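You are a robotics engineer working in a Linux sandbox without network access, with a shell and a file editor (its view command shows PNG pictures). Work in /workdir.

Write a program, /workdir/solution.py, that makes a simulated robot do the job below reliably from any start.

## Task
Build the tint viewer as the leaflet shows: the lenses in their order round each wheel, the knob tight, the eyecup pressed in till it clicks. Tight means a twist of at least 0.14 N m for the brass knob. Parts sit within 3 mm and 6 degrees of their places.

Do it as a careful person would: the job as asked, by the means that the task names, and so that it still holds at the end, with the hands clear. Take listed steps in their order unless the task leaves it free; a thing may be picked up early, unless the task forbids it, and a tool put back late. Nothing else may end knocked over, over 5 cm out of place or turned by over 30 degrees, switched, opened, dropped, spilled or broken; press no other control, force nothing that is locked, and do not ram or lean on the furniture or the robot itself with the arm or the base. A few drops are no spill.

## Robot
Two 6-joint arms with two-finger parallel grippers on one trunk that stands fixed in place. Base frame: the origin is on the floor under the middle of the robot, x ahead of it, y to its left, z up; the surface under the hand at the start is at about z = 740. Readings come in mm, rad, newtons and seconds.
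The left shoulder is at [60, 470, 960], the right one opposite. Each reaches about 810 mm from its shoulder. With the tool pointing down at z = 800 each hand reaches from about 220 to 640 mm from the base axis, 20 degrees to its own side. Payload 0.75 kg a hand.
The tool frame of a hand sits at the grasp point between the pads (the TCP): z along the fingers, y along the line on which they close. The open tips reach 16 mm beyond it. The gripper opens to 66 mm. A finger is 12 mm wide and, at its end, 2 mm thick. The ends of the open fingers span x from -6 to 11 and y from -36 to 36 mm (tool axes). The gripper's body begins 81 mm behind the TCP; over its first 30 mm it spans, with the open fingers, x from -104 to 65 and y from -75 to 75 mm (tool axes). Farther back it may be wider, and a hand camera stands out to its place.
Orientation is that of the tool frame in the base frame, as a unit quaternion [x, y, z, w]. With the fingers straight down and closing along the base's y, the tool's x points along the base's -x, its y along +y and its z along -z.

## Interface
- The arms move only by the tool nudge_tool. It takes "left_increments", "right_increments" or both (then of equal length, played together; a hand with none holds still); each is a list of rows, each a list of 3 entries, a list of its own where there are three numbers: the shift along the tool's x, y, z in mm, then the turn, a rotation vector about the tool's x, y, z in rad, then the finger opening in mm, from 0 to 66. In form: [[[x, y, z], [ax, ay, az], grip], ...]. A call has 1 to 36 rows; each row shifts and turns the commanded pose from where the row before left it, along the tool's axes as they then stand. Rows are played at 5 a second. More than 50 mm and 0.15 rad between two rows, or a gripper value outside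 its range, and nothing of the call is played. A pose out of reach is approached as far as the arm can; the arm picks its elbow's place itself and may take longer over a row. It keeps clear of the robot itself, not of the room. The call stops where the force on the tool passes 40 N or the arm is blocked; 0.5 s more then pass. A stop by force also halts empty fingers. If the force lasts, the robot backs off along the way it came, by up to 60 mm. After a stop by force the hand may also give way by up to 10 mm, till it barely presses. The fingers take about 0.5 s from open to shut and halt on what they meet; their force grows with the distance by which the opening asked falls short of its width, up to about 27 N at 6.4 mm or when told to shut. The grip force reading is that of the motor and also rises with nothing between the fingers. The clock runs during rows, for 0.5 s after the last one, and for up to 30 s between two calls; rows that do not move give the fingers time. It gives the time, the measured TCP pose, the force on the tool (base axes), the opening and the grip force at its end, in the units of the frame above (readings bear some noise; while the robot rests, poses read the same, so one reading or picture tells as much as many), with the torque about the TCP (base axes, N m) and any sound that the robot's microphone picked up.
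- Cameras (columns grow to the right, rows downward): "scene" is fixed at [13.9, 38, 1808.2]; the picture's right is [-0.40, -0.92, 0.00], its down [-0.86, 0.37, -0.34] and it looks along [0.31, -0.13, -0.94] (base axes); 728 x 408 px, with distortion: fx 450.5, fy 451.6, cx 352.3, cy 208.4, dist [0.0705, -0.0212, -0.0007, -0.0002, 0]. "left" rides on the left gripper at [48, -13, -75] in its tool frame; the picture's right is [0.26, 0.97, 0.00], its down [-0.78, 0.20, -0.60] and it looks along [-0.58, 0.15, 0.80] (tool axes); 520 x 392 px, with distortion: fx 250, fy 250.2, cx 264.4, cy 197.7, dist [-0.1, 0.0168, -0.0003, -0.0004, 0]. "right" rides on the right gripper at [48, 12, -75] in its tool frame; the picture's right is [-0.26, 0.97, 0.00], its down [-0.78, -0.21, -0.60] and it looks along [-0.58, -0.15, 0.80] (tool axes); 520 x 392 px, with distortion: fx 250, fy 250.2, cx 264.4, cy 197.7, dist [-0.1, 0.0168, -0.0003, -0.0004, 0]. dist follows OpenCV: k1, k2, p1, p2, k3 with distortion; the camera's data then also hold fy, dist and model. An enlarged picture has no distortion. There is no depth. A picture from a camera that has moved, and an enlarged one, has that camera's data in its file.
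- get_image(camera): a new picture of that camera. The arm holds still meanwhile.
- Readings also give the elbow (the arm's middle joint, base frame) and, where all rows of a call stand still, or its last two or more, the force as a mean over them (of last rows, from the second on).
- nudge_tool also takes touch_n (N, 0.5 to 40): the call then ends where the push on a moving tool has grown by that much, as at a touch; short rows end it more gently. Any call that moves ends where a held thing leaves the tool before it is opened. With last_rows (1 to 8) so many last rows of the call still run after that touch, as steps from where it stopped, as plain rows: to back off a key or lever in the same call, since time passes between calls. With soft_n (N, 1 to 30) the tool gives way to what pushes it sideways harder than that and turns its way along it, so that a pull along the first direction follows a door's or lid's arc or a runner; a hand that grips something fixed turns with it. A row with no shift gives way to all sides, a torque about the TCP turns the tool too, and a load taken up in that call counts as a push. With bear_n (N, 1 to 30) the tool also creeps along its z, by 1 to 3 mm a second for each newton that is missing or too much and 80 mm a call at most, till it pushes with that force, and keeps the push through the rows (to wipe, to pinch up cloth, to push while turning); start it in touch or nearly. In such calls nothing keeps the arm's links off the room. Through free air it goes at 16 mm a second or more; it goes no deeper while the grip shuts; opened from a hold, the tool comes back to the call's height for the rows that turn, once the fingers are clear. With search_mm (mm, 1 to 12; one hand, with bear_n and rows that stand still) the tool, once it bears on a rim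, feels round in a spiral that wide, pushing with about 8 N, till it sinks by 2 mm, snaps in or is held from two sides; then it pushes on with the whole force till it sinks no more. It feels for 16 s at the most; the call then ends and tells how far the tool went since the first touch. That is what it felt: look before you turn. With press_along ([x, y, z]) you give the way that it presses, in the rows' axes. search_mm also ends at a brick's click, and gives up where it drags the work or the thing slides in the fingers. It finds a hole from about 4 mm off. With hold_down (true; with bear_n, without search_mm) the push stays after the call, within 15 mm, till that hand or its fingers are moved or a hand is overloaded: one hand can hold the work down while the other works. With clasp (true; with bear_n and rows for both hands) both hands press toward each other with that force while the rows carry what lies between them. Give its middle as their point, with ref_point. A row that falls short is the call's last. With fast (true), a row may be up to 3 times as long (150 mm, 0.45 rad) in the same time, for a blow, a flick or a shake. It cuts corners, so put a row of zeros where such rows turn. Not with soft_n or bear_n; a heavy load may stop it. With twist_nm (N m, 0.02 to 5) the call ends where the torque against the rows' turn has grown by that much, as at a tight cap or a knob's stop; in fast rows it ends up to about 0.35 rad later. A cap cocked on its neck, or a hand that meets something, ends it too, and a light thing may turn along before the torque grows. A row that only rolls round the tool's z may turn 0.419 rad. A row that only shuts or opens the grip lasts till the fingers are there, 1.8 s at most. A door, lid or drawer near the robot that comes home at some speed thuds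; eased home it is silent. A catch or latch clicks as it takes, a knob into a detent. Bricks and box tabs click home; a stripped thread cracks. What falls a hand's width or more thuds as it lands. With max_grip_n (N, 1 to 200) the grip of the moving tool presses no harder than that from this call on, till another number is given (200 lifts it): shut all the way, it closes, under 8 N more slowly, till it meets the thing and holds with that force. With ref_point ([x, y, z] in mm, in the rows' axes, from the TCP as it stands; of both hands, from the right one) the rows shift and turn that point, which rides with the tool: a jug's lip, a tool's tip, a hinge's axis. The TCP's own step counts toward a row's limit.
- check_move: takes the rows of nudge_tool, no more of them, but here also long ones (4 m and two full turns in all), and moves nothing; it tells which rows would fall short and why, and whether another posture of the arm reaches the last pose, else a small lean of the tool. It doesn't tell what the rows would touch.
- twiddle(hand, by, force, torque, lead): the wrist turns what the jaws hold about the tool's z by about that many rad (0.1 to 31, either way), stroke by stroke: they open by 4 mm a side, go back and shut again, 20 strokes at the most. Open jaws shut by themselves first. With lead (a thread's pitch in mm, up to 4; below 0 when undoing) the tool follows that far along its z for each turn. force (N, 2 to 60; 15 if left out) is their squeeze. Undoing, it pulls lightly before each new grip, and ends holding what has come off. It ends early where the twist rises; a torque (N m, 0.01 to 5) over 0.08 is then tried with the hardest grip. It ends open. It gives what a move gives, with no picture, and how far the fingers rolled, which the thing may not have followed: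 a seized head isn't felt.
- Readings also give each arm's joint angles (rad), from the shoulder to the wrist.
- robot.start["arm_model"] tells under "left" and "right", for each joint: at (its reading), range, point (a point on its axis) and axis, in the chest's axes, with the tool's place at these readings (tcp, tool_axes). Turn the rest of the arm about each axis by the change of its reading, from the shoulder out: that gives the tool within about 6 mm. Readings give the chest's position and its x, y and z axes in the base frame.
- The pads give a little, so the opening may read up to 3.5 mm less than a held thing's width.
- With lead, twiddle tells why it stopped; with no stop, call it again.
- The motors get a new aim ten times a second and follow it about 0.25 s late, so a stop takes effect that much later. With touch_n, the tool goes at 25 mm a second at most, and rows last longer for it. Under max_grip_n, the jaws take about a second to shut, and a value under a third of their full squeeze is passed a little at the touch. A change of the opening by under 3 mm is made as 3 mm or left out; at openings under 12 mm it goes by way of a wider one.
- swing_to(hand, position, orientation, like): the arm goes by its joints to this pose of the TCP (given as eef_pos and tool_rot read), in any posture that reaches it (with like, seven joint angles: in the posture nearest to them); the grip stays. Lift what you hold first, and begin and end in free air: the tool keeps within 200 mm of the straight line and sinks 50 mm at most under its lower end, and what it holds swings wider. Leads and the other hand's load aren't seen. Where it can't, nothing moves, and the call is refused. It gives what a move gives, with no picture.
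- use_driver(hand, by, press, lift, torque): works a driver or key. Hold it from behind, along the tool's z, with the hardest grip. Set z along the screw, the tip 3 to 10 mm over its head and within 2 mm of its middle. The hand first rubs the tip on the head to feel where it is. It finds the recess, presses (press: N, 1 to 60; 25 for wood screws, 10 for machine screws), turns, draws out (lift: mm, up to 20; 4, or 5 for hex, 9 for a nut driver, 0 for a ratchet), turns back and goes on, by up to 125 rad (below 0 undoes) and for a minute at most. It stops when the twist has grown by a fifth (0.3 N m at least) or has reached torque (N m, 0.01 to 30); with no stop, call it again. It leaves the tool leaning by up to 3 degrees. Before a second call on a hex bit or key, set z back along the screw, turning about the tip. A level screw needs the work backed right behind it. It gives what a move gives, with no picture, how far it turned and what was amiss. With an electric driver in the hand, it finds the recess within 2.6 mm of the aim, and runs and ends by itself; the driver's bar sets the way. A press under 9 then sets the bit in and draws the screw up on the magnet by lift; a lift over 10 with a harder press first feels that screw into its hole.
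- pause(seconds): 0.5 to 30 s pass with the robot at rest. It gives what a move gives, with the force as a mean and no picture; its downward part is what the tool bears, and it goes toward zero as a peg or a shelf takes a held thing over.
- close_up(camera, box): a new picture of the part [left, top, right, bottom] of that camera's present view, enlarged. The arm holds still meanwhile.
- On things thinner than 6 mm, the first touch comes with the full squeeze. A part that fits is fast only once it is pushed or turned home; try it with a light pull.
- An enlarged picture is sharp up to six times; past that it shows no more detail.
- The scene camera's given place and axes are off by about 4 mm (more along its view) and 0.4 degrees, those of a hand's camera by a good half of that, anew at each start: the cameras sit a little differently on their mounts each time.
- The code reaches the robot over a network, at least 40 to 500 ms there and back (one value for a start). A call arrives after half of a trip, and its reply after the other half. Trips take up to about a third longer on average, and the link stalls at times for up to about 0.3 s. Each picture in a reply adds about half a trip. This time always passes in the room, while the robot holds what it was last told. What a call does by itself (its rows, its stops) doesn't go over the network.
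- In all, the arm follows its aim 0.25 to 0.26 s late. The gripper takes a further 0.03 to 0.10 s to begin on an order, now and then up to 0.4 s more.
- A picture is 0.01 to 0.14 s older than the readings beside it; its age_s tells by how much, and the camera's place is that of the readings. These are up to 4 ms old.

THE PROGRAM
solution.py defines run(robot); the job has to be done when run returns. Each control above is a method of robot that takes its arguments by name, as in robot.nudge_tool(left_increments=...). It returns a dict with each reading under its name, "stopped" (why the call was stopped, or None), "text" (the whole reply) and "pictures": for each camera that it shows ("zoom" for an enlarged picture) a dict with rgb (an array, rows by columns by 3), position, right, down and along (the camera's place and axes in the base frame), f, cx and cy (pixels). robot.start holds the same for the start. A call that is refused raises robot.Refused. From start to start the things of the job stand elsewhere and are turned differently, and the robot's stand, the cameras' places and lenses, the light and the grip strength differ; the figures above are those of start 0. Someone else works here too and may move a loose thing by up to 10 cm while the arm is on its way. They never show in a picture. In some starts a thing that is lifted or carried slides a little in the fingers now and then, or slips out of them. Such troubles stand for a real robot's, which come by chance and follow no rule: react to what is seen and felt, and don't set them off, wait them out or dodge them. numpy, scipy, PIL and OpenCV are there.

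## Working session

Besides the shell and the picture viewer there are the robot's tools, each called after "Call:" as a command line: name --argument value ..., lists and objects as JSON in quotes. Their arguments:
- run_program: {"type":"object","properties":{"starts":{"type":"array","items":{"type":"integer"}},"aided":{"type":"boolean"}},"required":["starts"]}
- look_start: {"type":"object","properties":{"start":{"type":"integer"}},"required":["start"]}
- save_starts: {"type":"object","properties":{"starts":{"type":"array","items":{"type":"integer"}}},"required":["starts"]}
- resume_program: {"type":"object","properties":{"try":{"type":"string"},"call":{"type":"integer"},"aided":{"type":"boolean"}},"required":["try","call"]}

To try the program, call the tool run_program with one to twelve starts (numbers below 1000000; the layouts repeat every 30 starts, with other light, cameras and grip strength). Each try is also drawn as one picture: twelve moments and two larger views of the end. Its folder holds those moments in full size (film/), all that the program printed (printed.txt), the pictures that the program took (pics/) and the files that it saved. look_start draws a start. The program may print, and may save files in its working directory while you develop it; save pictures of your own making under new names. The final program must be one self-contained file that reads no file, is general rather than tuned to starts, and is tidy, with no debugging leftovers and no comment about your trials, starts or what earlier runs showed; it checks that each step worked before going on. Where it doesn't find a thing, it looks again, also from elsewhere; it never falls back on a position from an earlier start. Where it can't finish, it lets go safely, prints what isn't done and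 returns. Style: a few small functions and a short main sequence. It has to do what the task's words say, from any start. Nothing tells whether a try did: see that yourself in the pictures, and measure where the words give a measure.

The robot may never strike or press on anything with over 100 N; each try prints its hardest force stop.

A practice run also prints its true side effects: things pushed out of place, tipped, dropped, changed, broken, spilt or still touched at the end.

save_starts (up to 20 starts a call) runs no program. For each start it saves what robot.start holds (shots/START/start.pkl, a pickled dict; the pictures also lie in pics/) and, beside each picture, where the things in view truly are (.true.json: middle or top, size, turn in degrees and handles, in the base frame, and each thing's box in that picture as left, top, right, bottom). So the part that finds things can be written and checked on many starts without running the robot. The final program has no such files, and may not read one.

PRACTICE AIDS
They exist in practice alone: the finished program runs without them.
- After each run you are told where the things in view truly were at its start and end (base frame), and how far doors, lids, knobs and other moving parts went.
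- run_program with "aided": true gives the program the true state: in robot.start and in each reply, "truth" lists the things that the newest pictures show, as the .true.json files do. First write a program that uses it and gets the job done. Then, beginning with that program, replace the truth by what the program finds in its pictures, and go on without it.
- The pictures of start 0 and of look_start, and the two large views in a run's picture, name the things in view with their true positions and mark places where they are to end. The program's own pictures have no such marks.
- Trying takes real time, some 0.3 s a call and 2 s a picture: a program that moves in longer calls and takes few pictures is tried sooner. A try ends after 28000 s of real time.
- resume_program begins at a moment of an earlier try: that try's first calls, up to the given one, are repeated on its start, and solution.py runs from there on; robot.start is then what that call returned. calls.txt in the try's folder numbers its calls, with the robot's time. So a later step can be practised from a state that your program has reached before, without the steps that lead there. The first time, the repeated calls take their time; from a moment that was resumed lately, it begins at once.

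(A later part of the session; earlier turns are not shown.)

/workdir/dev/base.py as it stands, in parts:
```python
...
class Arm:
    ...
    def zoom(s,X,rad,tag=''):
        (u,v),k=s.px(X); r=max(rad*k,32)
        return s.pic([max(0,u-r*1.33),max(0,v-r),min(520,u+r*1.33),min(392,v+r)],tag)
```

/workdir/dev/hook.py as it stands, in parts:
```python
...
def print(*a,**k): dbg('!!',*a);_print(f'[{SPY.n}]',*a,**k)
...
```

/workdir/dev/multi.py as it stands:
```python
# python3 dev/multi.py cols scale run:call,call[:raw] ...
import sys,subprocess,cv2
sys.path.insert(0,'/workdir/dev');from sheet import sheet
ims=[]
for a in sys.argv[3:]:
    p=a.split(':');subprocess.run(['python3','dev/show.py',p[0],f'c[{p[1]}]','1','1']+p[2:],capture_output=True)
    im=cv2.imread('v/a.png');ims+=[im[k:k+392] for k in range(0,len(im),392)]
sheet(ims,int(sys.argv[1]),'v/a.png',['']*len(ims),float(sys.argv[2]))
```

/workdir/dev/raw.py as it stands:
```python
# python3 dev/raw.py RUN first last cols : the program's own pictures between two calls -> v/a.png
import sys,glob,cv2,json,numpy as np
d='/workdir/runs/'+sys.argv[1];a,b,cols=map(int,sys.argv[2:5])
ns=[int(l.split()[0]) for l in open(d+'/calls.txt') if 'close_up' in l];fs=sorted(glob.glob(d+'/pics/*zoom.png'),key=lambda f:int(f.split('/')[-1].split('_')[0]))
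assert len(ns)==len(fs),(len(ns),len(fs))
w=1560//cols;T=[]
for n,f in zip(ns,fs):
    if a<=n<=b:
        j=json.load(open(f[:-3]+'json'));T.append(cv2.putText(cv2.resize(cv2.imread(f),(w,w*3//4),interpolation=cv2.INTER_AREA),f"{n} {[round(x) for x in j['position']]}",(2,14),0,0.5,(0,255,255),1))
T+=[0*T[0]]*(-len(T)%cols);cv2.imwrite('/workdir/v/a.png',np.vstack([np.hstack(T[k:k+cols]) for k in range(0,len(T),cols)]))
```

```bash
cd /workdir && awk -F'[][ ]' '$2>=992 && $2<=1095' runs/051_start86/dbg.txt | cut -c1-260
```

```text
[992 0s] truth [{'name': 'tint viewer base', 'centre': [397.0, -41.0, 787.0], 'size': [150.0, 190.0, 95.0], 'yaw': -166.0, 'tilt': 0, 'foot_top_z': [740.0, 835.0]}, {'name': 'white spacer', 'centre': [392.0, -22.0, 760.0], 'size': [26.0, 26.0, 8.0], 'yaw': -10
[994 1847s]   sight EYECUP [-0.1  0.7 -1.6] [-0. -0. -0.] 0.9
[997 1851s]    glide [403.51 -71.01 853.06] [0.5 0.4 1.7] 54.6 0.2
[999 1854s]    glide [404.18 -71.68 840.66] [-1.6 -1.3  0.4] 54.6 0.2
[999 1854s]   settle 0 [-0.  -0.5 -2.2] [-0.3  0.  -0.2]
[1000 1854s]   sight EYECUP [ 0.1  0.1 -0.4] [-0. -0. -0.] 0.89
[1001 1856s]   grip 0 gap 39.6 [-0.3 -0.1  0.3] [ 0.  0. -0.]
[1001 1856s]    finger force 25.3 [-0.4 -1.3  2.9]
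[1002 1857s]   grip 0 gap 40.2 [0. 0. 0.] [-0.  0.  0.]
[1002 1857s]    finger force 5.1 [-0.4 -1.6  2.3]
[1003 1858s]    glide [404.88 -71.23 851.04] [ 1.6  2.4 -0.6] 40.2 5.9
[1004 1858s]   sight EYECUP [ 0.1 -0.5 -0.1] [-0.  0. -0.] 0.9
[1005 1860s]   grip 0 gap 39.6 [-0.3 -0.4  0.6] [-0.1  0.   0.1]
[1005 1860s]    finger force 23.7 [-0.3  0.7 -0.9]
[1005 1860s] !! fast False
[1009 1865s]    glide [405.08 -70.82 867.54] [ 1.6  0.5 -1.9] 39.6 23.4
[1010 1866s] route right lean 0.01 facing 44 44 from [403. -73. 844.] to [402. -74. 818.] 
[1012 1867s]   hold True [ 0.2  0.  -0.4] [0. 0. 0.] 0.89 gap 39.6
[1013 1867s]   work [-0.2 -0.2  0.1] [0. 0. 0.] post 0.4 wheel -0.4 [0.62, 0.49]
[1014 1871s]    glide [404.27 -71.83 851.83] [0.  0.4 0.7] 39.6 23.5
[1014 1871s]   settle 0 [0.1 0.2 1.6] [ 0.1 -0.2  0.1]
[1016 1874s]   lower 8>9.6(0.2) 2>2.6(0.5) -2>2.2(0.9) | [0.4 0.8 2.2] [ 0.2 -0.3  0.1]
[1018 1877s]   grip 50 gap 49.6 [0.6 0.8 0.1] [ 0.2 -0.2  0. ]
[1018 1877s]    finger force 0.0 [-0.8 -0.3  0. ]
[1019 1878s]    glide [405.63 -69.97 860.96] [ 0.3  0.8 -1.6] 49.6 0.2
[1021 1879s]   sight EYECUP [ 0.1 -0.  -1.7] [-0. -0. -0.] 0.92
[1023 1881s]   work [ 0.1 -0.  -0.1] [0.  0.  0.1] post -0.5 wheel 0.2 [0.64, 0.58]
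[1025 1886s]    glide [404.38 -72.3  868.  ] [-0.3  0.9  1. ] 32.6 0.0
[1025 1886s]   settle 0 [ 0.2 -0.3  0.6] [ 0.2 -0.   0.1]
[1027 1889s]   push 6 [ 0.1  0.1 -0.1] [-0.1 -0.2 -0. ] [-0.9 -0.2 12.2] [-2.  8.  4.  4.  2. -2.] gap 32.8
[1028 1890s]   push 11 [-0.   0.1 -0.2] [-0.1 -0.2  0.1] [ 1.9  1.9 16.3] [-2. 18. 12.  3.  2. -0.] gap 32.6
[1029 1891s]   push 16 [-0.   0.1 -0.3] [-0.1 -0.3  0.1] [ 1.5  0.4 26.2] [-2. 29. 19.  4.  4. -1.] gap 32.6
[1030 1893s]   push 20 [-0.1  0.1 -0.4] [ 0.  -0.3  0.2] [ 3.5  5.2 30.3] [-1. 39. 22.  2.  8.  2.] gap 32.6
[1031 1894s]   push 23 [-0.1  0.  -0.4] [ 0.1 -0.4  0.3] [ 4.1  5.5 34.8] [-1. 47. 24.  3. 11.  3.] gap 32.4
[1032 1896s]   push 0 [-0.  -0.3  0.3] [-0.1 -0.1  0.1] [-0.6  1.2  7.4] [-1. -4. -7.  1.  1.  2.] gap 32.4
[1033 1898s]    glide [403.92 -72.59 876.93] [ 1.   1.1 -1.2] 32.6 0.1
[1036 1901s]   sight EYECUP [ 0.4  0.1 -1.4] [-0. -0. -0.] 0.91
[1039 1905s]    glide [404.62 -71.03 852.54] [-0.4  0.   0.9] 54.6 0.1
[1041 1908s]    glide [403.76 -72.36 840.17] [-3.  -3.1  0.6] 54.6 0.1
[1042 1909s]   settle 1 [ 0.7 -0.3 -0. ] [-0.3 -0.  -0.1]
[1043 1909s]   sight EYECUP [ 0.1  0.1 -0.1] [-0. -0. -0.] 0.9
[1044 1911s]   grip 0 gap 39.6 [-0.9  0.6  0.6] [ 0.  -0.1  0.1]
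[1044 1911s]    finger force 25.1 [ 1.6  2.4 -0.5]
[1045 1912s]   grip 0 gap 40.0 [ 0.  -0.   0.1] [ 0.   0.  -0.1]
[1045 1912s]    finger force 5.1 [ 3.2  3.7 -0.2]
[1046 1914s]    glide [405.06 -70.84 852.04] [ 0.5  0.5 -2.2] 40.0 5.1
[1047 1914s]   sight EYECUP [ 0.  -0.   0.5] [-0.   0.1 -0. ] 0.89
[1048 1915s]   grip 0 gap 39.6 [ 0.2 -0.7  1.9] [ 0.   0.2 -0.2]
[1048 1915s]    finger force 23.7 [ 0.1 -0.1 -2.3]
[1048 1915s] !! eyecup: it does not click
[1052 1920s]    glide [406.06 -71.11 870.28] [ 0.4  0.  -3.1] 39.6 23.5
[1053 1921s] route right lean 0.0 facing 44 44 from [404. -73. 844.] to [402. -74. 818.] 
[1055 1922s]   hold True [ 0.   0.  -0.7] [-0.  0.  0.] 0.89 gap 39.6
[1056 1922s]   work [-0.2  0.1 -0.1] [0.  0.  0.1] post 0.2 wheel 0.1 [0.64, 0.49]
[1057 1926s]    glide [404.58 -72.01 852.86] [0.6 0.5 1.6] 39.6 23.9
[1057 1926s]   settle 0 [ 0.3 -0.3  0.8] [ 0.   0.1 -0.1]
[1059 1929s]   lower 8>8.8(0.5) 2>2.8(0.5) -2>0.5(0.7) | [0.5 0.4 0.5] [ 0.2 -0.  -0. ]
[1061 1932s]   grip 50 gap 49.6 [-0.2  0.3  0. ] [ 0.1  0.  -0. ]
[1061 1932s]    finger force 0.0 [-0.1 -0.3 -1.3]
[1062 1933s]    glide [404.14 -71.36 858.44] [ 1.   0.3 -1.2] 49.6 0.0
[1064 1934s]   sight EYECUP [ 0.2 -0.  -1.4] [-0. -0. -0.] 0.91
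[1066 1936s]   work [0.2 0.1 0.1] [0.  0.  0.3] post -0.1 wheel 0.5 [0.65, 0.57]
[1068 1941s]    glide [403.78 -70.8  868.26] [0.3 0.6 0.5] 32.6 0.0
[1068 1941s]   settle 0 [-0.4  0.9  0.9] [ 0.  -0.1  0.1]
[1070 1943s]   push 6 [ 0.   0.2 -0.3] [ 0.1 -0.1  0. ] [ 0.7  0.4 13.6] [ 0.  7.  6. -1.  3.  0.] gap 32.6
[1071 1944s]   push 11 [-0.2  0.2 -0.3] [ 0.1 -0.1  0. ] [ 1.7  0.6 18.1] [ 0. 18. 13. -1.  3.  0.] gap 32.6
[1072 1946s]   push 16 [-0.4  0.  -0.4] [ 0.2 -0.2  0.1] [ 1.2  1.1 19.6] [ 0. 30. 18. -1.  6.  1.] gap 32.6
[1073 1947s]   push 20 [-0.5 -0.  -0.4] [ 0.1 -0.2  0.2] [ 2.4  1.8 25.1] [ 0. 39. 24. -1.  6.  2.] gap 32.6
[1074 1948s]   push 23 [-0.9  0.  -0.5] [ 0.2 -0.1  0.2] [ 2.2  2.8 30.9] [ 0. 46. 28. -2.  7.  3.] gap 32.6
[1075 1950s]   push 26 [-0.8  0.2 -0.6] [ 0.2 -0.2  0.2] [ 4.7  6.2 37.6] [ 0. 52. 32. -2.  8.  3.] gap 32.6
[1076 1952s]   push 0 [ 0.4 -0.   0.4] [-0.1 -0.1 -0.2] [ 0.8  1.2 10.5] [-0. -7.  0.  1. -3. -3.] gap 32.6
[1077 1954s]    glide [403.53 -71.38 875.85] [ 0.3 -0.5 -1.4] 32.6 0.0
[1080 1957s]   sight EYECUP [-0.1 -0.3 -1.4] [-0. -0.  0.] 0.92
[1083 1961s]    glide [404.86 -71.6  853.84] [0.4 1.  1.3] 54.6 0.0
[1085 1964s]    glide [404.64 -72.66 844.04] [0.3 0.4 1.1] 54.6 0.1
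[1085 1964s]   settle 0 [ 0.5 -0.6  1. ] [-0.1 -0.1 -0. ]
[1086 1964s]   sight EYECUP [-0.1 -0.1 -0.3] [-0. -0. -0.] 0.92
[1087 1966s]   grip 0 gap 39.6 [-0.9  0.9  0.2] [ 0.  -0.1  0. ]
[1087 1966s]    finger force 24.6 [1.5 0.9 6.8]
[1088 1967s]   grip 0 gap 40.2 [ 0. -0.  0.] [0. 0. 0.]
[1088 1967s]    finger force 5.2 [-0.2  0.3  4.9]
[1089 1969s]    glide [403.8  -71.84 851.6 ] [ 0.2  0.  -2.1] 40.2 5.2
[1090 1969s]   sight EYECUP [0.6 0.5 0.2] [ 0.   0.  -0.1] 0.88
[1091 1971s]   grip 0 gap 39.6 [0.7 0.2 1. ] [ 0.  -0.2  0.1]
[1091 1971s]    finger force 23.4 [ 1.6 -0.3 -2. ]
[1091 1971s] !! eyecup: it does not click
[1095 1975s]    glide [405.44 -71.05 867.12] [ 0.6  0.8 -1.9] 39.6 23.4
```

```bash
cd /workdir && awk -F'[][ ]' '$2>=774 && $2<=890' runs/050_start86/dbg.txt | cut -c1-200
```

```text
[774 1356s]   work [ 0.4  0.3 -0.3] [ 0.  0. -0.] post -0.2 wheel -0.4 [0.66, 0.85]
[774 1356s] == checkpoint step 24 bridge
[777 1365s]   work [ 0.5  0.6 -0.5] [ 0.   0.  -0.1] post -0.0 wheel -0.5 [0.69, 0.71]
[778 1365s]   sight LENS [-0.8  0.6  1.5] [-0. -0. -0.] 0.92
[778 1365s] -- again black lens
[781 1375s]   work [-0.4 -0.4  0.5] [0.  0.  0.1] post 0.1 wheel -0.5 [0.66, 0.87]
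[782 1375s]   sight LENS [-0.  -0.2  1.1] [ 0. -0. -0.] 0.95
[782 1375s] -- again teal lens
[784 1379s]   work [ 0.1 -0.2 -0.1] [ 0.  0. -0.] post -0.0 wheel -0.4 [0.66, 0.86]
[785 1379s]   sight LENS [-0.7  0.1  1.2] [ 0. -0. -0.] 0.92
[785 1379s] -- again purple lens
[787 1383s]   work [-0.2  0.1 -0.1] [0. 0. 0.] post 0.0 wheel -0.4 [0.66, 0.86]
[788 1383s]   sight LENS [-0.9  0.   1.1] [ 0. -0. -0.] 0.96
[788 1383s] -- again pink lens
[791 1393s]   work [ 0.6  0.4 -0.3] [ 0.   0.  -0.1] post -0.0 wheel -0.5 [0.68, 0.72]
[792 1393s]   sight LENS [-0.2  0.1  1.3] [ 0. -0. -0.] 0.86
[792 1393s] -- again blue lens
[795 1403s]   work [-0.4 -0.3  0.4] [0.  0.  0.1] post 0.0 wheel -0.5 [0.67, 0.86]
[796 1403s]   sight LENS [-0.5 -0.4  1.1] [ 0. -0.  0.] 0.97
[796 1403s] -- again cream lens
[798 1407s]   work [-0.2  0.   0. ] [0. 0. 0.] post -0.0 wheel -0.4 [0.66, 0.85]
[798 1407s] route left lean 0.21 facing 0 -76 from [595. 135. 756.] to [403. -74. 816.] 
[801 1417s]   sight BRIDGE [-0.8  0.1 -0.5] [ 0.  -0.   0.3] 0.85
[806 1424s]   settle 0 [ 1.  -0.7 -0. ] [-0.   0.2 -0. ]
[807 1424s]   sight BRIDGE [-0.3 -0.   0. ] [ 0. -0.  0.] 0.91
[808 1426s]   grip 0 gap 45.4 [1.6 0.6 0.2] [ 0.1 -0.5  0.3]
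[810 1431s] FAULT BRIDGE None [481. -16. 856.] base [391. -21.]
[811 1433s] !! bridge: (let go on purpose)
[813 1436s]   grip 10.0 gap 10.0 [-0.7 -0.5  0. ] [-0.2  0.2  0. ]
[821 1449s] inspect BRIDGE [403. -74. 816.] 0.35 
[824 1473s] tray [-0.6  0.5  0. ] [ 0.   0.  -0.1] 0.77
[827 1479s] tray [-5.6 -1.5  0. ] [0.  0.  0.5] 0.7
[827 1479s] scan [481. -16. 745.] (0, True, 0.55)
[833 1538s]   confirm True 0.73
[833 1538s] inspect BRIDGE [503. -10. 745.] 0.73 + [506.  -5. 740.] tilt 1.7
[836 1547s]   work [ 0.1  0.2 -0.3] [0.  0.  0.2] post -0.0 wheel -0.2 [0.69, 0.73]
[837 1547s]   sight LENS [-0.4  0.5  1. ] [-0. -0. -0.] 0.92
[837 1547s] -- again black lens
[840 1558s]   work [-0.1 -0.2  0.2] [0. 0. 0.] post 0.0 wheel -0.1 [0.7, 0.85]
[841 1558s]   sight LENS [-0.2 -0.2  1. ] [ 0. -0. -0.] 0.95
[841 1558s] -- again teal lens
[843 1562s]   work [-0.2 -0.1  0. ] [0. 0. 0.] post 0.0 wheel -0.1 [0.69, 0.85]
[844 1562s]   sight LENS [-0.8  0.   1.1] [ 0. -0. -0.] 0.92
[844 1562s] -- again purple lens
[846 1566s]   work [ 0.1  0.2 -0. ] [ 0.  0. -0.] post -0.0 wheel -0.1 [0.69, 0.86]
[847 1566s]   sight LENS [-0.9  0.1  1.3] [ 0. -0. -0.] 0.95
[847 1566s] -- again pink lens
[850 1575s]   work [ 0.2  0.4 -0.2] [ 0.   0.  -0.1] post -0.1 wheel -0.1 [0.71, 0.71]
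[851 1575s]   sight LENS [-0.1  0.   1. ] [ 0. -0. -0.] 0.88
[851 1575s] -- again blue lens
[854 1585s]   work [-0.1 -0.6  0.2] [0.  0.  0.1] post 0.1 wheel -0.1 [0.7, 0.87]
[855 1585s]   sight LENS [-0.4 -0.4  1.2] [ 0. -0.  0.] 0.97
[855 1585s] -- again cream lens
[857 1589s]   work [0.1 0.1 0.2] [0. 0. 0.] post 0.0 wheel -0.1 [0.71, 0.86]
[857 1589s] route left lean 0.5 facing -95 -76 from [506.  -5. 737.] to [403. -74. 816.] 
[860 1602s]   sight BRIDGE [-0.8 -0.7  2.4] [-0.8  1.3  0. ] 0.96
[866 1611s]   settle 1 [ 0.7 -0.2  1.6] [-0.1 -0.2 -0.1]
[867 1611s]   sight BRIDGE [-0.2 -0.   0.3] [-0.  -0.   0.1] 0.89
[868 1613s]   grip 0 gap 45.4 [0.9 0.8 0. ] [0.  0.3 0.1]
[872 1620s]   hold True [ 0.9  0.3 -0.3] [ 0. -0. -1.] 0.91 gap 45.4
[873 1620s]   work [-0.7  0.5  0.3] [0.  0.  0.1] post 0.0 wheel -0.0 [0.77, 0.17]
[875 1625s]   settle 1 [ 0.2  0.7 -1.1] [0.1 0.1 0.1]
[880 1636s]   lower 22>21.9(1.3) 22>20.9(0.7) 16>15.7(1.1) 10>10.7(1.2) 4>7.8(1.1) W4>2.6(0.6) -2>0.8(1.0) | [0.7 0.7 0.8] [-0.3 -0.1  0.2]
[882 1639s]   grip 55 gap 55.4 [ 0.6 -0.8  0.1] [-0.2 -0.2  0.1]
[885 1642s]   sight BRIDGE [ 0.1  0.2 -0.5] [0. 0. 0.] 0.9
[885 1642s] == checkpoint step 25 knob
[885 1642s] route right lean 0.0 facing 75 59 from [ 458. -193.  745.] to [390. -21. 830.] 
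[888 1651s]   sight KNOB [-0.8 -2.4 -0.8] [ 0. -0.  0.] 0.89
```

```bash
cd /workdir && python3 dev/raw.py 050_start86 774 886 6
```

```text
(no output)
```

View /workdir/v/a.png

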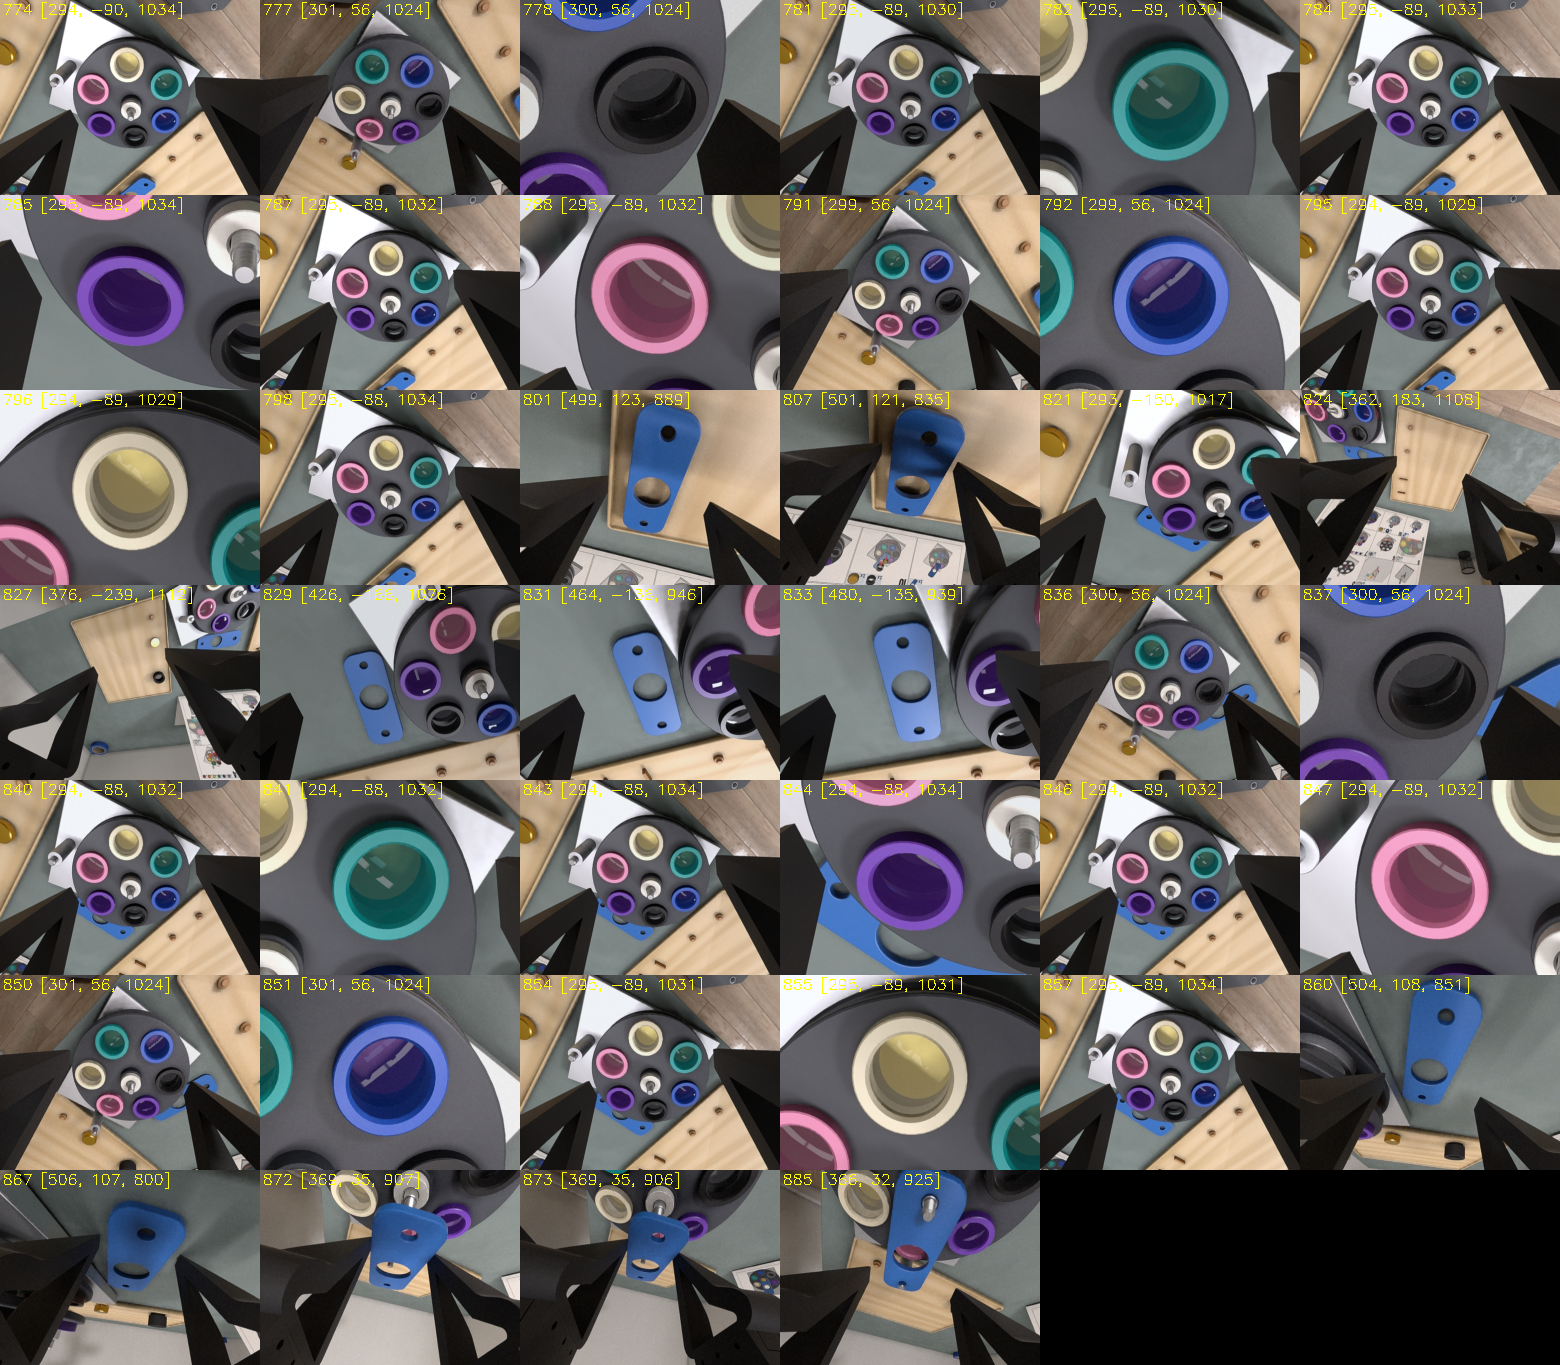

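```bash
cd /workdir && python3 - <<'E'
import glob,cv2,numpy as np
def pic(run,n):
    d='runs/'+run
    ns=[int(l.split()[0]) for l in open(d+'/calls.txt') if 'close_up' in l];fs=sorted(glob.glob(d+'/pics/*zoom.png'),key=lambda f:int(f.split('/')[-1].split('_')[0]))
    return cv2.imread(fs[ns.index(n)])
def prep(im,box):
    x0,y0,x1,y1=box;im=im[y0:y1,x0:x1].astype(np.float32);im=(im/255)**0.7*255
    return cv2.resize(im,(390,int(390*(y1-y0)/(x1-x0))),interpolation=cv2.INTER_CUBIC).clip(0,255).astype(np.uint8)
T=[prep(pic('050_start86',801),(180,20,380,320)),prep(pic('050_start86',807),(170,30,370,330)),prep(pic('050_start86',860),(170,0,370,300)),prep(pic('050_start86',867),(190,40,390,340))]
cv2.imwrite('v/a.png',np.hstack(T))
E
grep -h "FAULT BRIDGE" runs/*/dbg.txt | wc -l; grep -l "FAULT BRIDGE" runs/*/dbg.txt | while read f; do echo $f $(grep -c snap $f) $(grep "FAULT BRIDGE" $f | cut -d' ' -f6- | tr '\n' ' '); done
```

```text
17
runs/031_start31/dbg.txt 0 [332. -35. 852.] base [385. -49.]
runs/031_start38/dbg.txt 1 [382. -50. 854.] base [329. -54.]
runs/031_start45/dbg.txt 0 [558. 62. 825.] base [391. -51.]
runs/034_start105/dbg.txt 0 [571. 82. 787.] base [390. -51.]
runs/039_start120/dbg.txt 1 [362. 52. 839.] base [ 288. -102.]
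runs/039_start132/dbg.txt 1 [430. -21. 854.] base [326. -46.]
runs/039_start135/dbg.txt 1 [440. -54. 856.] base [388. -50.]
runs/049_start53/dbg.txt 1 [455. 159. 824.] base [289. 48.]
runs/049_start57/dbg.txt 1 [414. -77. 857.] base [356. -72.]
runs/049_start59/dbg.txt 1 [511. 40. 845.] base [345. -47.]
runs/050_start20/dbg.txt 1 [573. 141. 842.] base [398. 25.]
runs/050_start80/dbg.txt 1 [454. 47. 855.] base [395. 50.]
runs/050_start81/dbg.txt 1 [393. 54. 853.] base [337. -18.]
runs/050_start83/dbg.txt 0 [359. 55. 854.] base [287. 46.]
runs/050_start84/dbg.txt 0 [389. -27. 854.] base [333. -14.]
runs/050_start86/dbg.txt 0 [481. -16. 856.] base [391. -21.]
runs/050_start88/dbg.txt 1 [508. 21. 852.] base [378. -35.]
```

View /workdir/v/a.png

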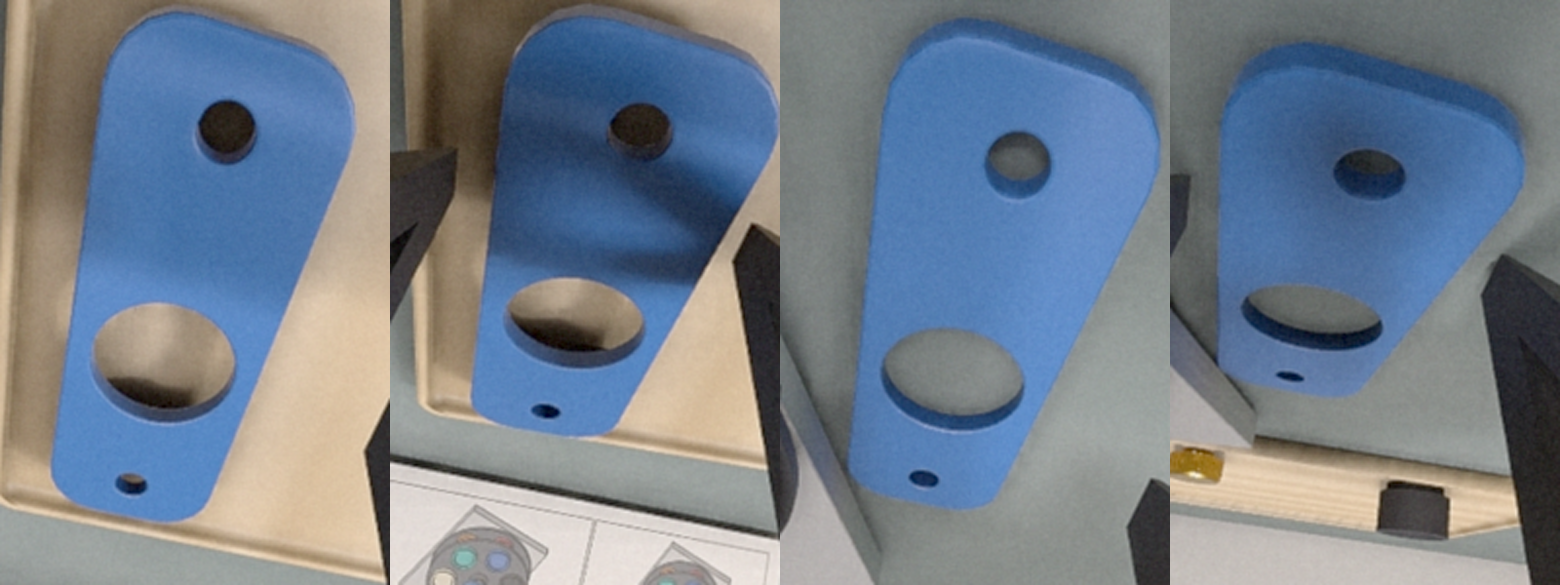

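```bash
cd /workdir; awk -F'[][ ]' '$2>=680 && $2<=860' runs/050_start83/dbg.txt | grep -v -E "sight LENS|-- again|  work " | cut -c1-200; echo; awk -F'[][ ]' '$2>=740 && $2<=950' runs/050_start84/dbg.txt | grep -v -E "sight LENS|-- again|  work " | cut -c1-200
```

```text
[681 1043s]   settle 1 [ 0.6 -0.   0.2] [-0.1 -0.2  0.1]
[682 1043s]   sight BRIDGE [-0.2  0.1  0.3] [-0.  -0.   0.2] 0.81
[683 1045s]   grip 0 gap 45.1 [-0.2 -0.2  0.1] [-0.   0.1  0. ]
[685 1050s] FAULT BRIDGE None [359.  55. 854.] base [287.  46.]
[686 1052s] !! bridge: (let go on purpose)
[688 1054s]   grip 10.0 gap 10.1 [0.7 0.4 0. ] [-0.   0.  -0.1]
[695 1062s] inspect BRIDGE [341.  42. 816.] 0.29 
[697 1080s] tray [-0.3  0.1  0. ] [0. 0. 0.] 0.77
[700 1085s] tray [-1.  -0.3  0. ] [0.  0.  0.3] 0.68
[700 1085s] scan [359.  55. 745.] (0, True, 0.55)
[705 1124s] inspect BRIDGE [409.  94. 757.] 0.92 + [409.  92. 759.] tilt 0.6
[727 1159s] route left lean 0.21 facing -40 -5 from [409.  92. 756.] to [341.  41. 815.] 
[729 1166s]   sight BRIDGE [ 0.1 -0.2  0. ] [ 0. -0. -0.] 0.87
[737 1176s]   settle 3 [3.3 2.5 1. ] [-0.1 -0.1  0.5]
[738 1176s]   sight BRIDGE [-0.1 -0.1  0.3] [-0.  0.  0.] 0.91
[738 1176s] !! bridge: the fingers did not get round it
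[766 1218s] route left lean 0.21 facing -40 -5 from [409.  92. 757.] to [341.  41. 815.] 
[768 1225s]   sight BRIDGE [ 0.1 -0.  -0.1] [ 0. -0. -0.] 0.88
[776 1236s]   settle 3 [3.6 2.2 0.6] [-0.2 -0.1  0.6]
[777 1236s]   sight BRIDGE [ 0.1 -0.   0.2] [-0.  0. -0.] 0.94
[777 1236s] !! bridge: the fingers did not get round it
[805 1280s] route left lean 0.21 facing -40 -5 from [409.  92. 757.] to [341.  41. 815.] 
[807 1287s]   sight BRIDGE [-0.   0.1 -0.2] [ 0. -0. -0.] 0.86
[815 1297s]   settle 3 [3.3 2.2 0.5] [-0.2 -0.1  0.6]
[816 1297s]   sight BRIDGE [-0.2 -0.2  0.2] [-0.  0. -0.] 0.91
[816 1297s] !! bridge: the fingers did not get round it
[844 1341s] route left lean 0.07 facing -40 -5 from [409.  92. 757.] to [341.  41. 815.] 
[846 1348s]   sight BRIDGE [ 0.1  0.1 -0.2] [ 0. -0.  0.] 0.86
[853 1356s]   sight BRIDGE [ 0.4 -1.  -0.1] [-0.   0.  -0.2] 0.88
[853 1356s] !! bridge: the fingers did not get round it

[742 1246s]   settle 1 [-0.4 -0.2 -1.3] [-0.1  0.2  0. ]
[743 1246s]   sight BRIDGE [ 0.3  0.1 -0.1] [ 1.  -0.8 -0.2] 0.74
[744 1248s]   grip 0 gap 45.3 [0.2 0.1 0.2] [ 0.1 -0.  -0. ]
[746 1253s] FAULT BRIDGE None [389. -27. 854.] base [333. -14.]
[747 1255s] !! bridge: (let go on purpose)
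[749 1258s]   grip 10.0 gap 9.9 [0.2 0.1 0. ] [-0.  0.  0.]
[757 1271s] inspect BRIDGE [384. -30. 817.] 0.34 
[760 1291s] tray [0.7 0.4 0. ] [0. 0. 0.] 0.67
[763 1297s] tray [-0.9  0.3  0. ] [0. 0. 0.] 0.69
[763 1297s] scan [390. -27. 745.] (0, True, 0.55)
[768 1339s] inspect BRIDGE [472.  21. 758.] 0.47 
[770 1361s] inspect BRIDGE [392.   1. 833.] 0.13 
[770 1361s] scan [333. -14. 793.] (0, True, 0.55)
[776 1426s] inspect BRIDGE [470.  23. 758.] 0.46 
[778 1448s] inspect BRIDGE [392.  12. 828.] 0.15 
[778 1448s] scan [390. -27. 745.] (0.9, True, 0.55)
[784 1514s] inspect BRIDGE [478.  27. 755.] 0.45 
[784 1514s] scan [333. -14. 793.] (0.9, True, 0.55)
[792 1594s]   confirm True 0.85
[792 1594s] inspect BRIDGE [469.  17. 766.] 0.85 + [479.  29. 753.] tilt 25.3
[815 1638s] route left lean 0.21 facing -41 -17 from [478.  28. 750.] to [384. -30. 817.] 
[818 1647s]   sight BRIDGE [-0.1  0.5  0.3] [0.1 0.1 0.2] 0.77
[826 1659s]   settle 3 [1.3 0.8 5.1] [-0.1  0.5  1. ]
[827 1659s]   sight BRIDGE [ 0.2 -0.4 -0.2] [-0.2 -0.2 -0.1] 0.8
[827 1659s] !! bridge: the fingers did not get round it
[856 1711s] route left lean 0.21 facing -41 -17 from [478.  28. 750.] to [384. -30. 817.] 
[859 1723s]   sight BRIDGE [-0.2  0.3 -0.1] [0.1 0.1 0.1] 0.82
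[867 1733s]   settle 3 [ 1.2 -0.5  5.3] [-0.2  0.1  0.6]
[868 1733s]   sight BRIDGE [ 0.2 -0.4  0.1] [-0.1 -0.1 -0. ] 0.81
[868 1733s] !! bridge: the fingers did not get round it
[897 1786s] route left lean 0.14 facing -41 -17 from [478.  28. 750.] to [384. -30. 816.] 
[900 1797s]   sight BRIDGE [-0.4  0.4 -0.1] [-0.1 -0.1 -0. ] 0.79
[908 1809s]   settle 3 [1.1 0.6 4.5] [-0.   0.4  1.1]
[909 1809s]   sight BRIDGE [ 0.5 -0.2 -0.1] [-0.1 -0.1 -0.1] 0.85
[909 1809s] !! bridge: the fingers did not get round it
[938 1861s] route left lean 0.14 facing -41 -17 from [478.  28. 750.] to [384. -30. 817.] 
[941 1873s]   sight BRIDGE [-0.3 -0.1 -0.2] [0.1 0.1 0.1] 0.76
[947 1881s]   sight BRIDGE [ 0.3 -0.2  0.3] [-0.1 -0.1 -0.1] 0.8
[947 1881s] !! bridge: the fingers did not get round it
```

```bash
cd /workdir && python3 dev/multi.py 3 1 050_start83:705,729,738 050_start84:792,818,827; python3 - <<'E'
import pickle
for run,a,b in (('050_start83',729,738),('050_start84',818,827)):
  L=pickle.load(open(f'runs/{run}/log.pkl','rb'))
  for e in L:
    if e['kind']=='play' and a<=e['n']<=b: print(e['n'],e['pose'][:3,3].round(1),e['force'])
E
grep -E "route|!!|settle" runs/050_start83/dbg.txt | tail -28 | cut -c1-150;grep -E "route|!!|settle" runs/050_start84/dbg.txt | tail -28 | cut -c1-150
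```

```text
730 [409.4  91.  811.3] [ 0.3 -1.1  0.6]
731 [409.8  90.8 796.8] [-0.6  0.5  0.7]
732 [411.5  92.  783.5] [-0.5 -0.2  2.1]
733 [412.9  92.8 779.2] [0.7 1.3 2.6]
734 [413.8  93.2 774.6] [2.4 1.9 2.6]
735 [414.   93.1 774.4] [1.3 0.7 5.3]
736 [414.1  93.  774.4] [1.7 0.5 6. ]
737 [413.7  93.4 774.5] [-1.7  2.8  1.4]
819 [483.9  33.2 804. ] [ 1.  -1.6  1.6]
820 [483.7  33.7 788.8] [-4.7  3.   0.4]
821 [484.4  33.5 776. ] [ 2.4 -1.   1.7]
822 [484.4  33.5 771.4] [-6.9  5.   5.3]
823 [484.9  33.6 771.3] [-7.5  6.7  9.8]
824 [485.1  33.6 771.3] [-6.9  8.2 11.8]
825 [485.5  33.5 771.2] [-8.3  8.8 14.2]
826 [485.7  33.4 771.2] [-8.1  8.2 13.5]
[673 1031s] route left lean 0.0 facing 0 -5 from [496. 235. 756.] to [341.  42. 816.] 
[681 1043s]   settle 1 [ 0.6 -0.   0.2] [-0.1 -0.2  0.1]
[686 1052s] !! bridge: (let go on purpose)
[727 1159s] route left lean 0.21 facing -40 -5 from [409.  92. 756.] to [341.  41. 815.] 
[737 1176s]   settle 3 [3.3 2.5 1. ] [-0.1 -0.1  0.5]
[738 1176s] !! bridge: the fingers did not get round it
[766 1218s] route left lean 0.21 facing -40 -5 from [409.  92. 757.] to [341.  41. 815.] 
[776 1236s]   settle 3 [3.6 2.2 0.6] [-0.2 -0.1  0.6]
[777 1236s] !! bridge: the fingers did not get round it
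[805 1280s] route left lean 0.21 facing -40 -5 from [409.  92. 757.] to [341.  41. 815.] 
[815 1297s]   settle 3 [3.3 2.2 0.5] [-0.2 -0.1  0.6]
[816 1297s] !! bridge: the fingers did not get round it
[844 1341s] route left lean 0.07 facing -40 -5 from [409.  92. 757.] to [341.  41. 815.] 
[853 1356s] !! bridge: the fingers did not get round it
[881 1400s] route left lean 0.21 facing -41 -5 from [410.  91. 756.] to [341.  41. 815.] 
[890 1415s] !! bridge: the fingers did not get round it
[918 1458s] route left lean 0.21 facing -41 -5 from [409.  91. 756.] to [341.  41. 816.] 
[926 1472s] !! bridge: the fingers did not get round it
[954 1514s] route left lean 0.07 facing -41 -5 from [409.  92. 756.] to [341.  41. 816.] 
[963 1528s] !! bridge: the fingers did not get round it
[991 1570s] route left lean 0.21 facing -41 -5 from [409.  91. 757.] to [341.  41. 816.] 
[1001 1587s]   settle 3 [3.4 1.7 3.4] [-0.1 -0.4 -0.3]
[1002 1587s] !! bridge: the fingers did not get round it
[1030 1629s] route NONE [[  0.01  -0.01   1.  ]
[1040 1647s]   settle 3 [5.7 3.4 1.6] [-0.2 -0.3  0.4]
[1041 1647s] !! bridge: the fingers did not get round it
[1041 1647s] !! The tint viewer is not finished, from this step on: bridge: the fingers did not get round it
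[1049 1661s] !! real 2628 s, cpu 366 s
[747 1255s] !! bridge: (let go on purpose)
[815 1638s] route left lean 0.21 facing -41 -17 from [478.  28. 750.] to [384. -30. 817.] 
[826 1659s]   settle 3 [1.3 0.8 5.1] [-0.1  0.5  1. ]
[827 1659s] !! bridge: the fingers did not get round it
[856 1711s] route left lean 0.21 facing -41 -17 from [478.  28. 750.] to [384. -30. 817.] 
[867 1733s]   settle 3 [ 1.2 -0.5  5.3] [-0.2  0.1  0.6]
[868 1733s] !! bridge: the fingers did not get round it
[897 1786s] route left lean 0.14 facing -41 -17 from [478.  28. 750.] to [384. -30. 816.] 
[908 1809s]   settle 3 [1.1 0.6 4.5] [-0.   0.4  1.1]
[909 1809s] !! bridge: the fingers did not get round it
[938 1861s] route left lean 0.14 facing -41 -17 from [478.  28. 750.] to [384. -30. 817.] 
[947 1881s] !! bridge: the fingers did not get round it
[976 1933s] route left lean 0.0 facing -41 -17 from [478.  28. 750.] to [384. -30. 817.] 
[987 1956s]   settle 3 [-0.2  0.1  4.3] [0.2 0.5 0.8]
[988 1956s] !! bridge: the fingers did not get round it
[1017 2010s] route left lean 0.21 facing -41 -17 from [478.  28. 750.] to [384. -30. 817.] 
[1028 2032s]   settle 3 [2.5 1.2 5.1] [-0.2  0.4  1.1]
[1029 2032s] !! bridge: the fingers did not get round it
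[1058 2084s] route left lean 0.4 facing -41 -17 from [478.  28. 750.] to [384. -30. 817.] 
[1067 2104s] !! bridge: the fingers did not get round it
[1096 2156s] route left lean 0.0 facing -41 -17 from [478.  28. 750.] to [384. -30. 817.] 
[1107 2180s]   settle 3 [1.8 0.2 4.7] [-0.1  0.2  0.5]
[1108 2180s] !! bridge: the fingers did not get round it
[1137 2234s] route left lean 0.14 facing -41 -17 from [478.  28. 750.] to [384. -30. 817.] 
[1148 2258s]   settle 3 [2.6 1.3 5.1] [-0.   0.3  1. ]
[1149 2258s] !! bridge: the fingers did not get round it
[1149 2258s] !! The tint viewer is not finished, from this step on: bridge: the fingers did not get round it
[1158 2273s] !! real 3001 s, cpu 759 s
```

View /workdir/v/a.png

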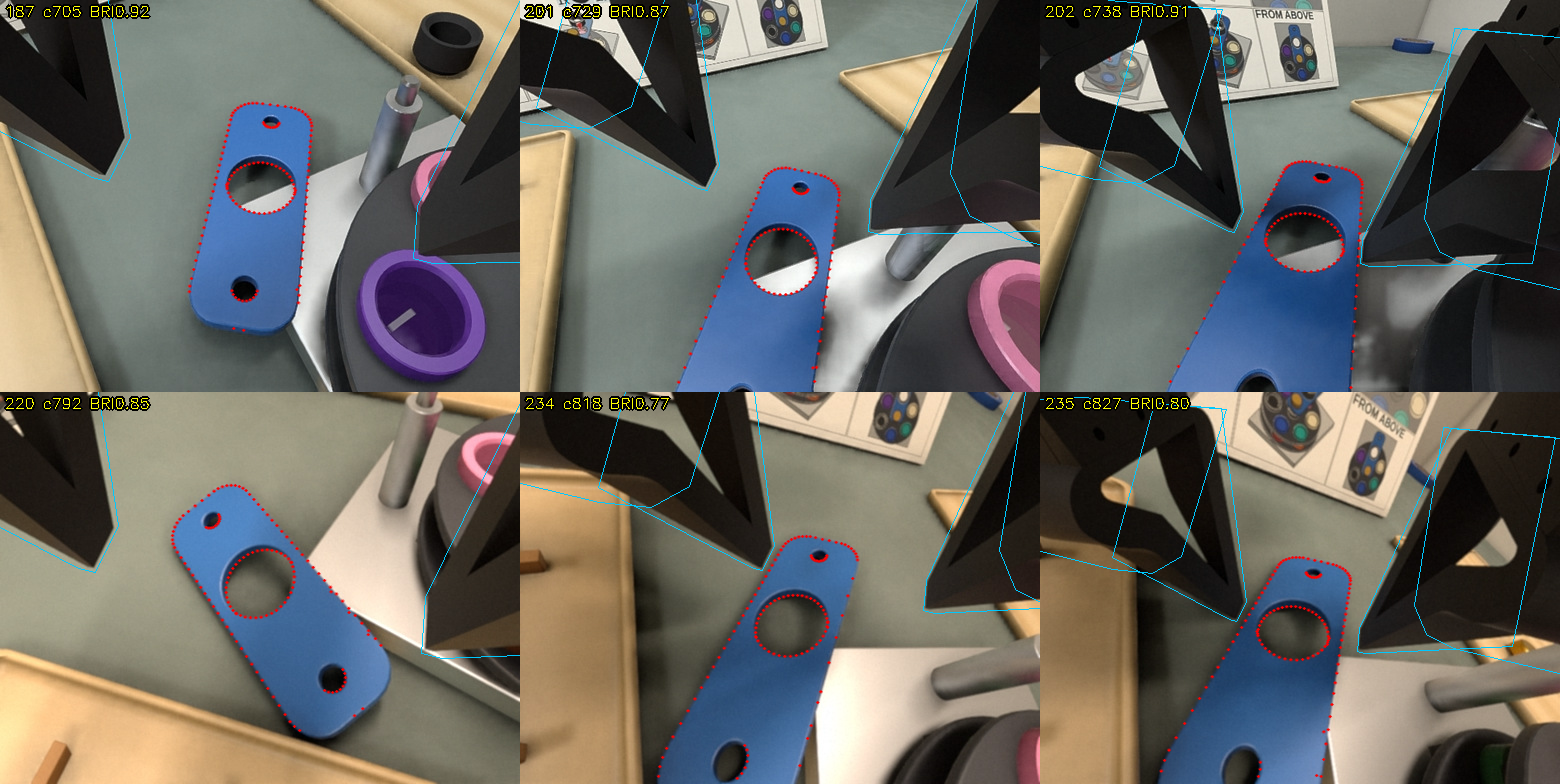

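```bash
cd /workdir && awk -F'[][ ]' '$2>=405 && $2<=600' runs/050_start85/dbg.txt | cut -c1-170 | head -70; python3 dev/raw.py 050_start85 420 475 6
```

```text
[409 639s]   settle 1 [-0.8 -0.2 -0.7] [0.  0.4 0. ]
[410 639s]   sight LENS [-0.2  0.  -0.4] [ 0.  0. -0.] 0.86
[411 641s]   grip 0 gap 38.4 [-0.1 -0.1  0. ] [-0.   0.1 -0.1]
[413 646s] FAULT LENS red [ 409. -244.  781.] base [330. -35.]
[414 647s] !! red lens: (let go on purpose)
[418 651s]   grip 10.0 gap 10.0 [0.5 0.3 0. ] [ 0.1 -0.1 -0. ]
[423 658s] inspect LENS [278. -21. 765.] 0.0 
[426 667s] tray [2.2 2.1 0. ] [ 0.   0.  -0.3] 0.8
[429 672s] tray [4.6 0.3 0. ] [ 0.  0. -0.] 0.68
[429 672s] scan [ 409. -244.  745.] (0, True, 0.55)
[433 686s] inspect LENS [ 413. -284.  766.] 0.92 + [ 410. -285.  767.] tilt 0.1
[435 694s]   sight LENS [ 0.2 -0.1 -0.3] [ 0. -0. -0.] 0.9
[437 696s]   sight LENS [ 0.2 -0.1 -0. ] [0. 0. 0.] 0.91
[439 698s]   sight LENS [0.2 0.3 0.2] [0. 0. 0.] 0.92
[441 700s]   sight LENS [-0.  -0.2  0.5] [-0. -0. -0.] 0.9
[443 702s]   sight LENS NONE 0.35
[446 708s]   sight LENS [-0.   0.1 -0.3] [-0. -0.  0.] 0.92
[448 710s]   sight LENS [-0.  -0.3 -0.1] [ 0. -0.  0.] 0.95
[450 713s]   sight LENS [ 0.1 -0.1  0.2] [ 0. -0. -0.] 0.94
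[452 716s]   sight LENS [-0.  -0.1  0. ] [-0. -0. -0.] 0.93
[452 716s] !! red lens: a lens has been moved
[459 725s] inspect LENS [278. -21. 765.] 0.38 
[462 738s] tray [1.9 2.1 0. ] [ 0.   0.  -0.3] 0.81
[465 744s] tray [-0.2  0.4  0. ] [ 0.  0. -0.] 0.69
[465 744s] scan [ 421. -277.  745.] (0, True, 0.55)
[469 758s] inspect LENS [ 505. -207.  769.] 0.33 
[471 766s] inspect LENS [ 367. -207.  769.] 0.4 
[473 774s] inspect LENS [ 466. -207.  769.] 0.23 
[473 774s] scan [330. -35. 767.] (0, True, 0.55)
[477 795s] inspect LENS [280. -79. 781.] 0.4 
[479 802s] inspect LENS [333. -94. 795.] 0.44 
[481 814s] inspect LENS [343. -89. 769.] 0.54 
[481 814s] scan [ 421. -277.  745.] (0.9, True, 0.55)
[485 836s] inspect LENS [ 401. -137.  769.] 0.41 
[487 843s] inspect LENS [ 368. -146.  756.] 0.33 
[489 851s] inspect LENS [ 337. -143.  769.] 0.36 
[489 851s] scan [330. -35. 767.] (0.9, True, 0.55)
[493 874s] inspect LENS [348. -97. 781.] 0.43 
[497 892s]   confirm True 0.61
[497 892s] inspect LENS [298. -79. 769.] 0.61 + [296. -79. 768.] tilt 140.0
[499 898s]   sight LENS [0.2 0.2 0.4] [ 0. -0. -0.] 0.88
[501 900s]   sight LENS [ 0.  -0.1  0.4] [ 0. -0. -0.] 0.9
[503 902s]   sight LENS [ 0.  -0.1  0. ] [0. 0. 0.] 0.93
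[505 904s]   sight LENS [ 0.1 -0.1 -0.3] [-0. -0. -0.] 0.9
[507 907s]   sight LENS NONE 0.44
[510 914s]   sight LENS [0.  0.  0.2] [-0.  0. -0.] 0.9
[512 917s]   sight LENS [-0.   0.1 -0. ] [ 0. -0.  0.] 0.96
[514 920s]   sight LENS [-0.   0.1 -0.2] [ 0.  0. -0.] 0.94
[516 922s]   sight LENS [-0.1  0.1 -0.2] [-0. -0. -0.] 0.95
[516 922s] !! red lens: a lens has been moved
[523 932s] inspect LENS [278. -21. 765.] 0.38 
[526 944s] tray [1.9 2.2 0. ] [ 0.   0.  -0.3] 0.79
[529 950s] tray [4.7 0.3 0. ] [0. 0. 0.] 0.66
[529 950s] scan [296. -79. 745.] (0, True, 0.55)
[533 962s] inspect LENS [ 326. -186.  765.] 0.29 
[535 971s] inspect LENS [274. -24. 769.] 0.53 
[537 983s] inspect LENS [266. -88. 799.] 0.4 
[537 983s] scan [330. -35. 767.] (0, True, 0.55)
[541 1002s] inspect LENS [288. -79. 781.] 0.46 
[547 1024s]   confirm False 0.44
[547 1024s] inspect LENS [343. -89. 769.] 0.44 
[549 1026s] inspect LENS [330. -96. 799.] 0.38 
[549 1026s] scan [296. -79. 745.] (0.9, True, 0.55)
[553 1045s] inspect LENS [294. -82. 769.] 0.49 
[555 1055s] inspect LENS [ 349. -101.  786.] 0.43 
[557 1062s] inspect LENS [343. -93. 769.] 0.36 
[557 1062s] scan [330. -35. 767.] (0.9, True, 0.55)
[561 1081s] inspect LENS [348. -97. 781.] 0.41 
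[563 1092s] inspect LENS [298. -79. 769.] 0.45 
[565 1101s] inspect LENS [405. -44. 765.] 0.4 
```

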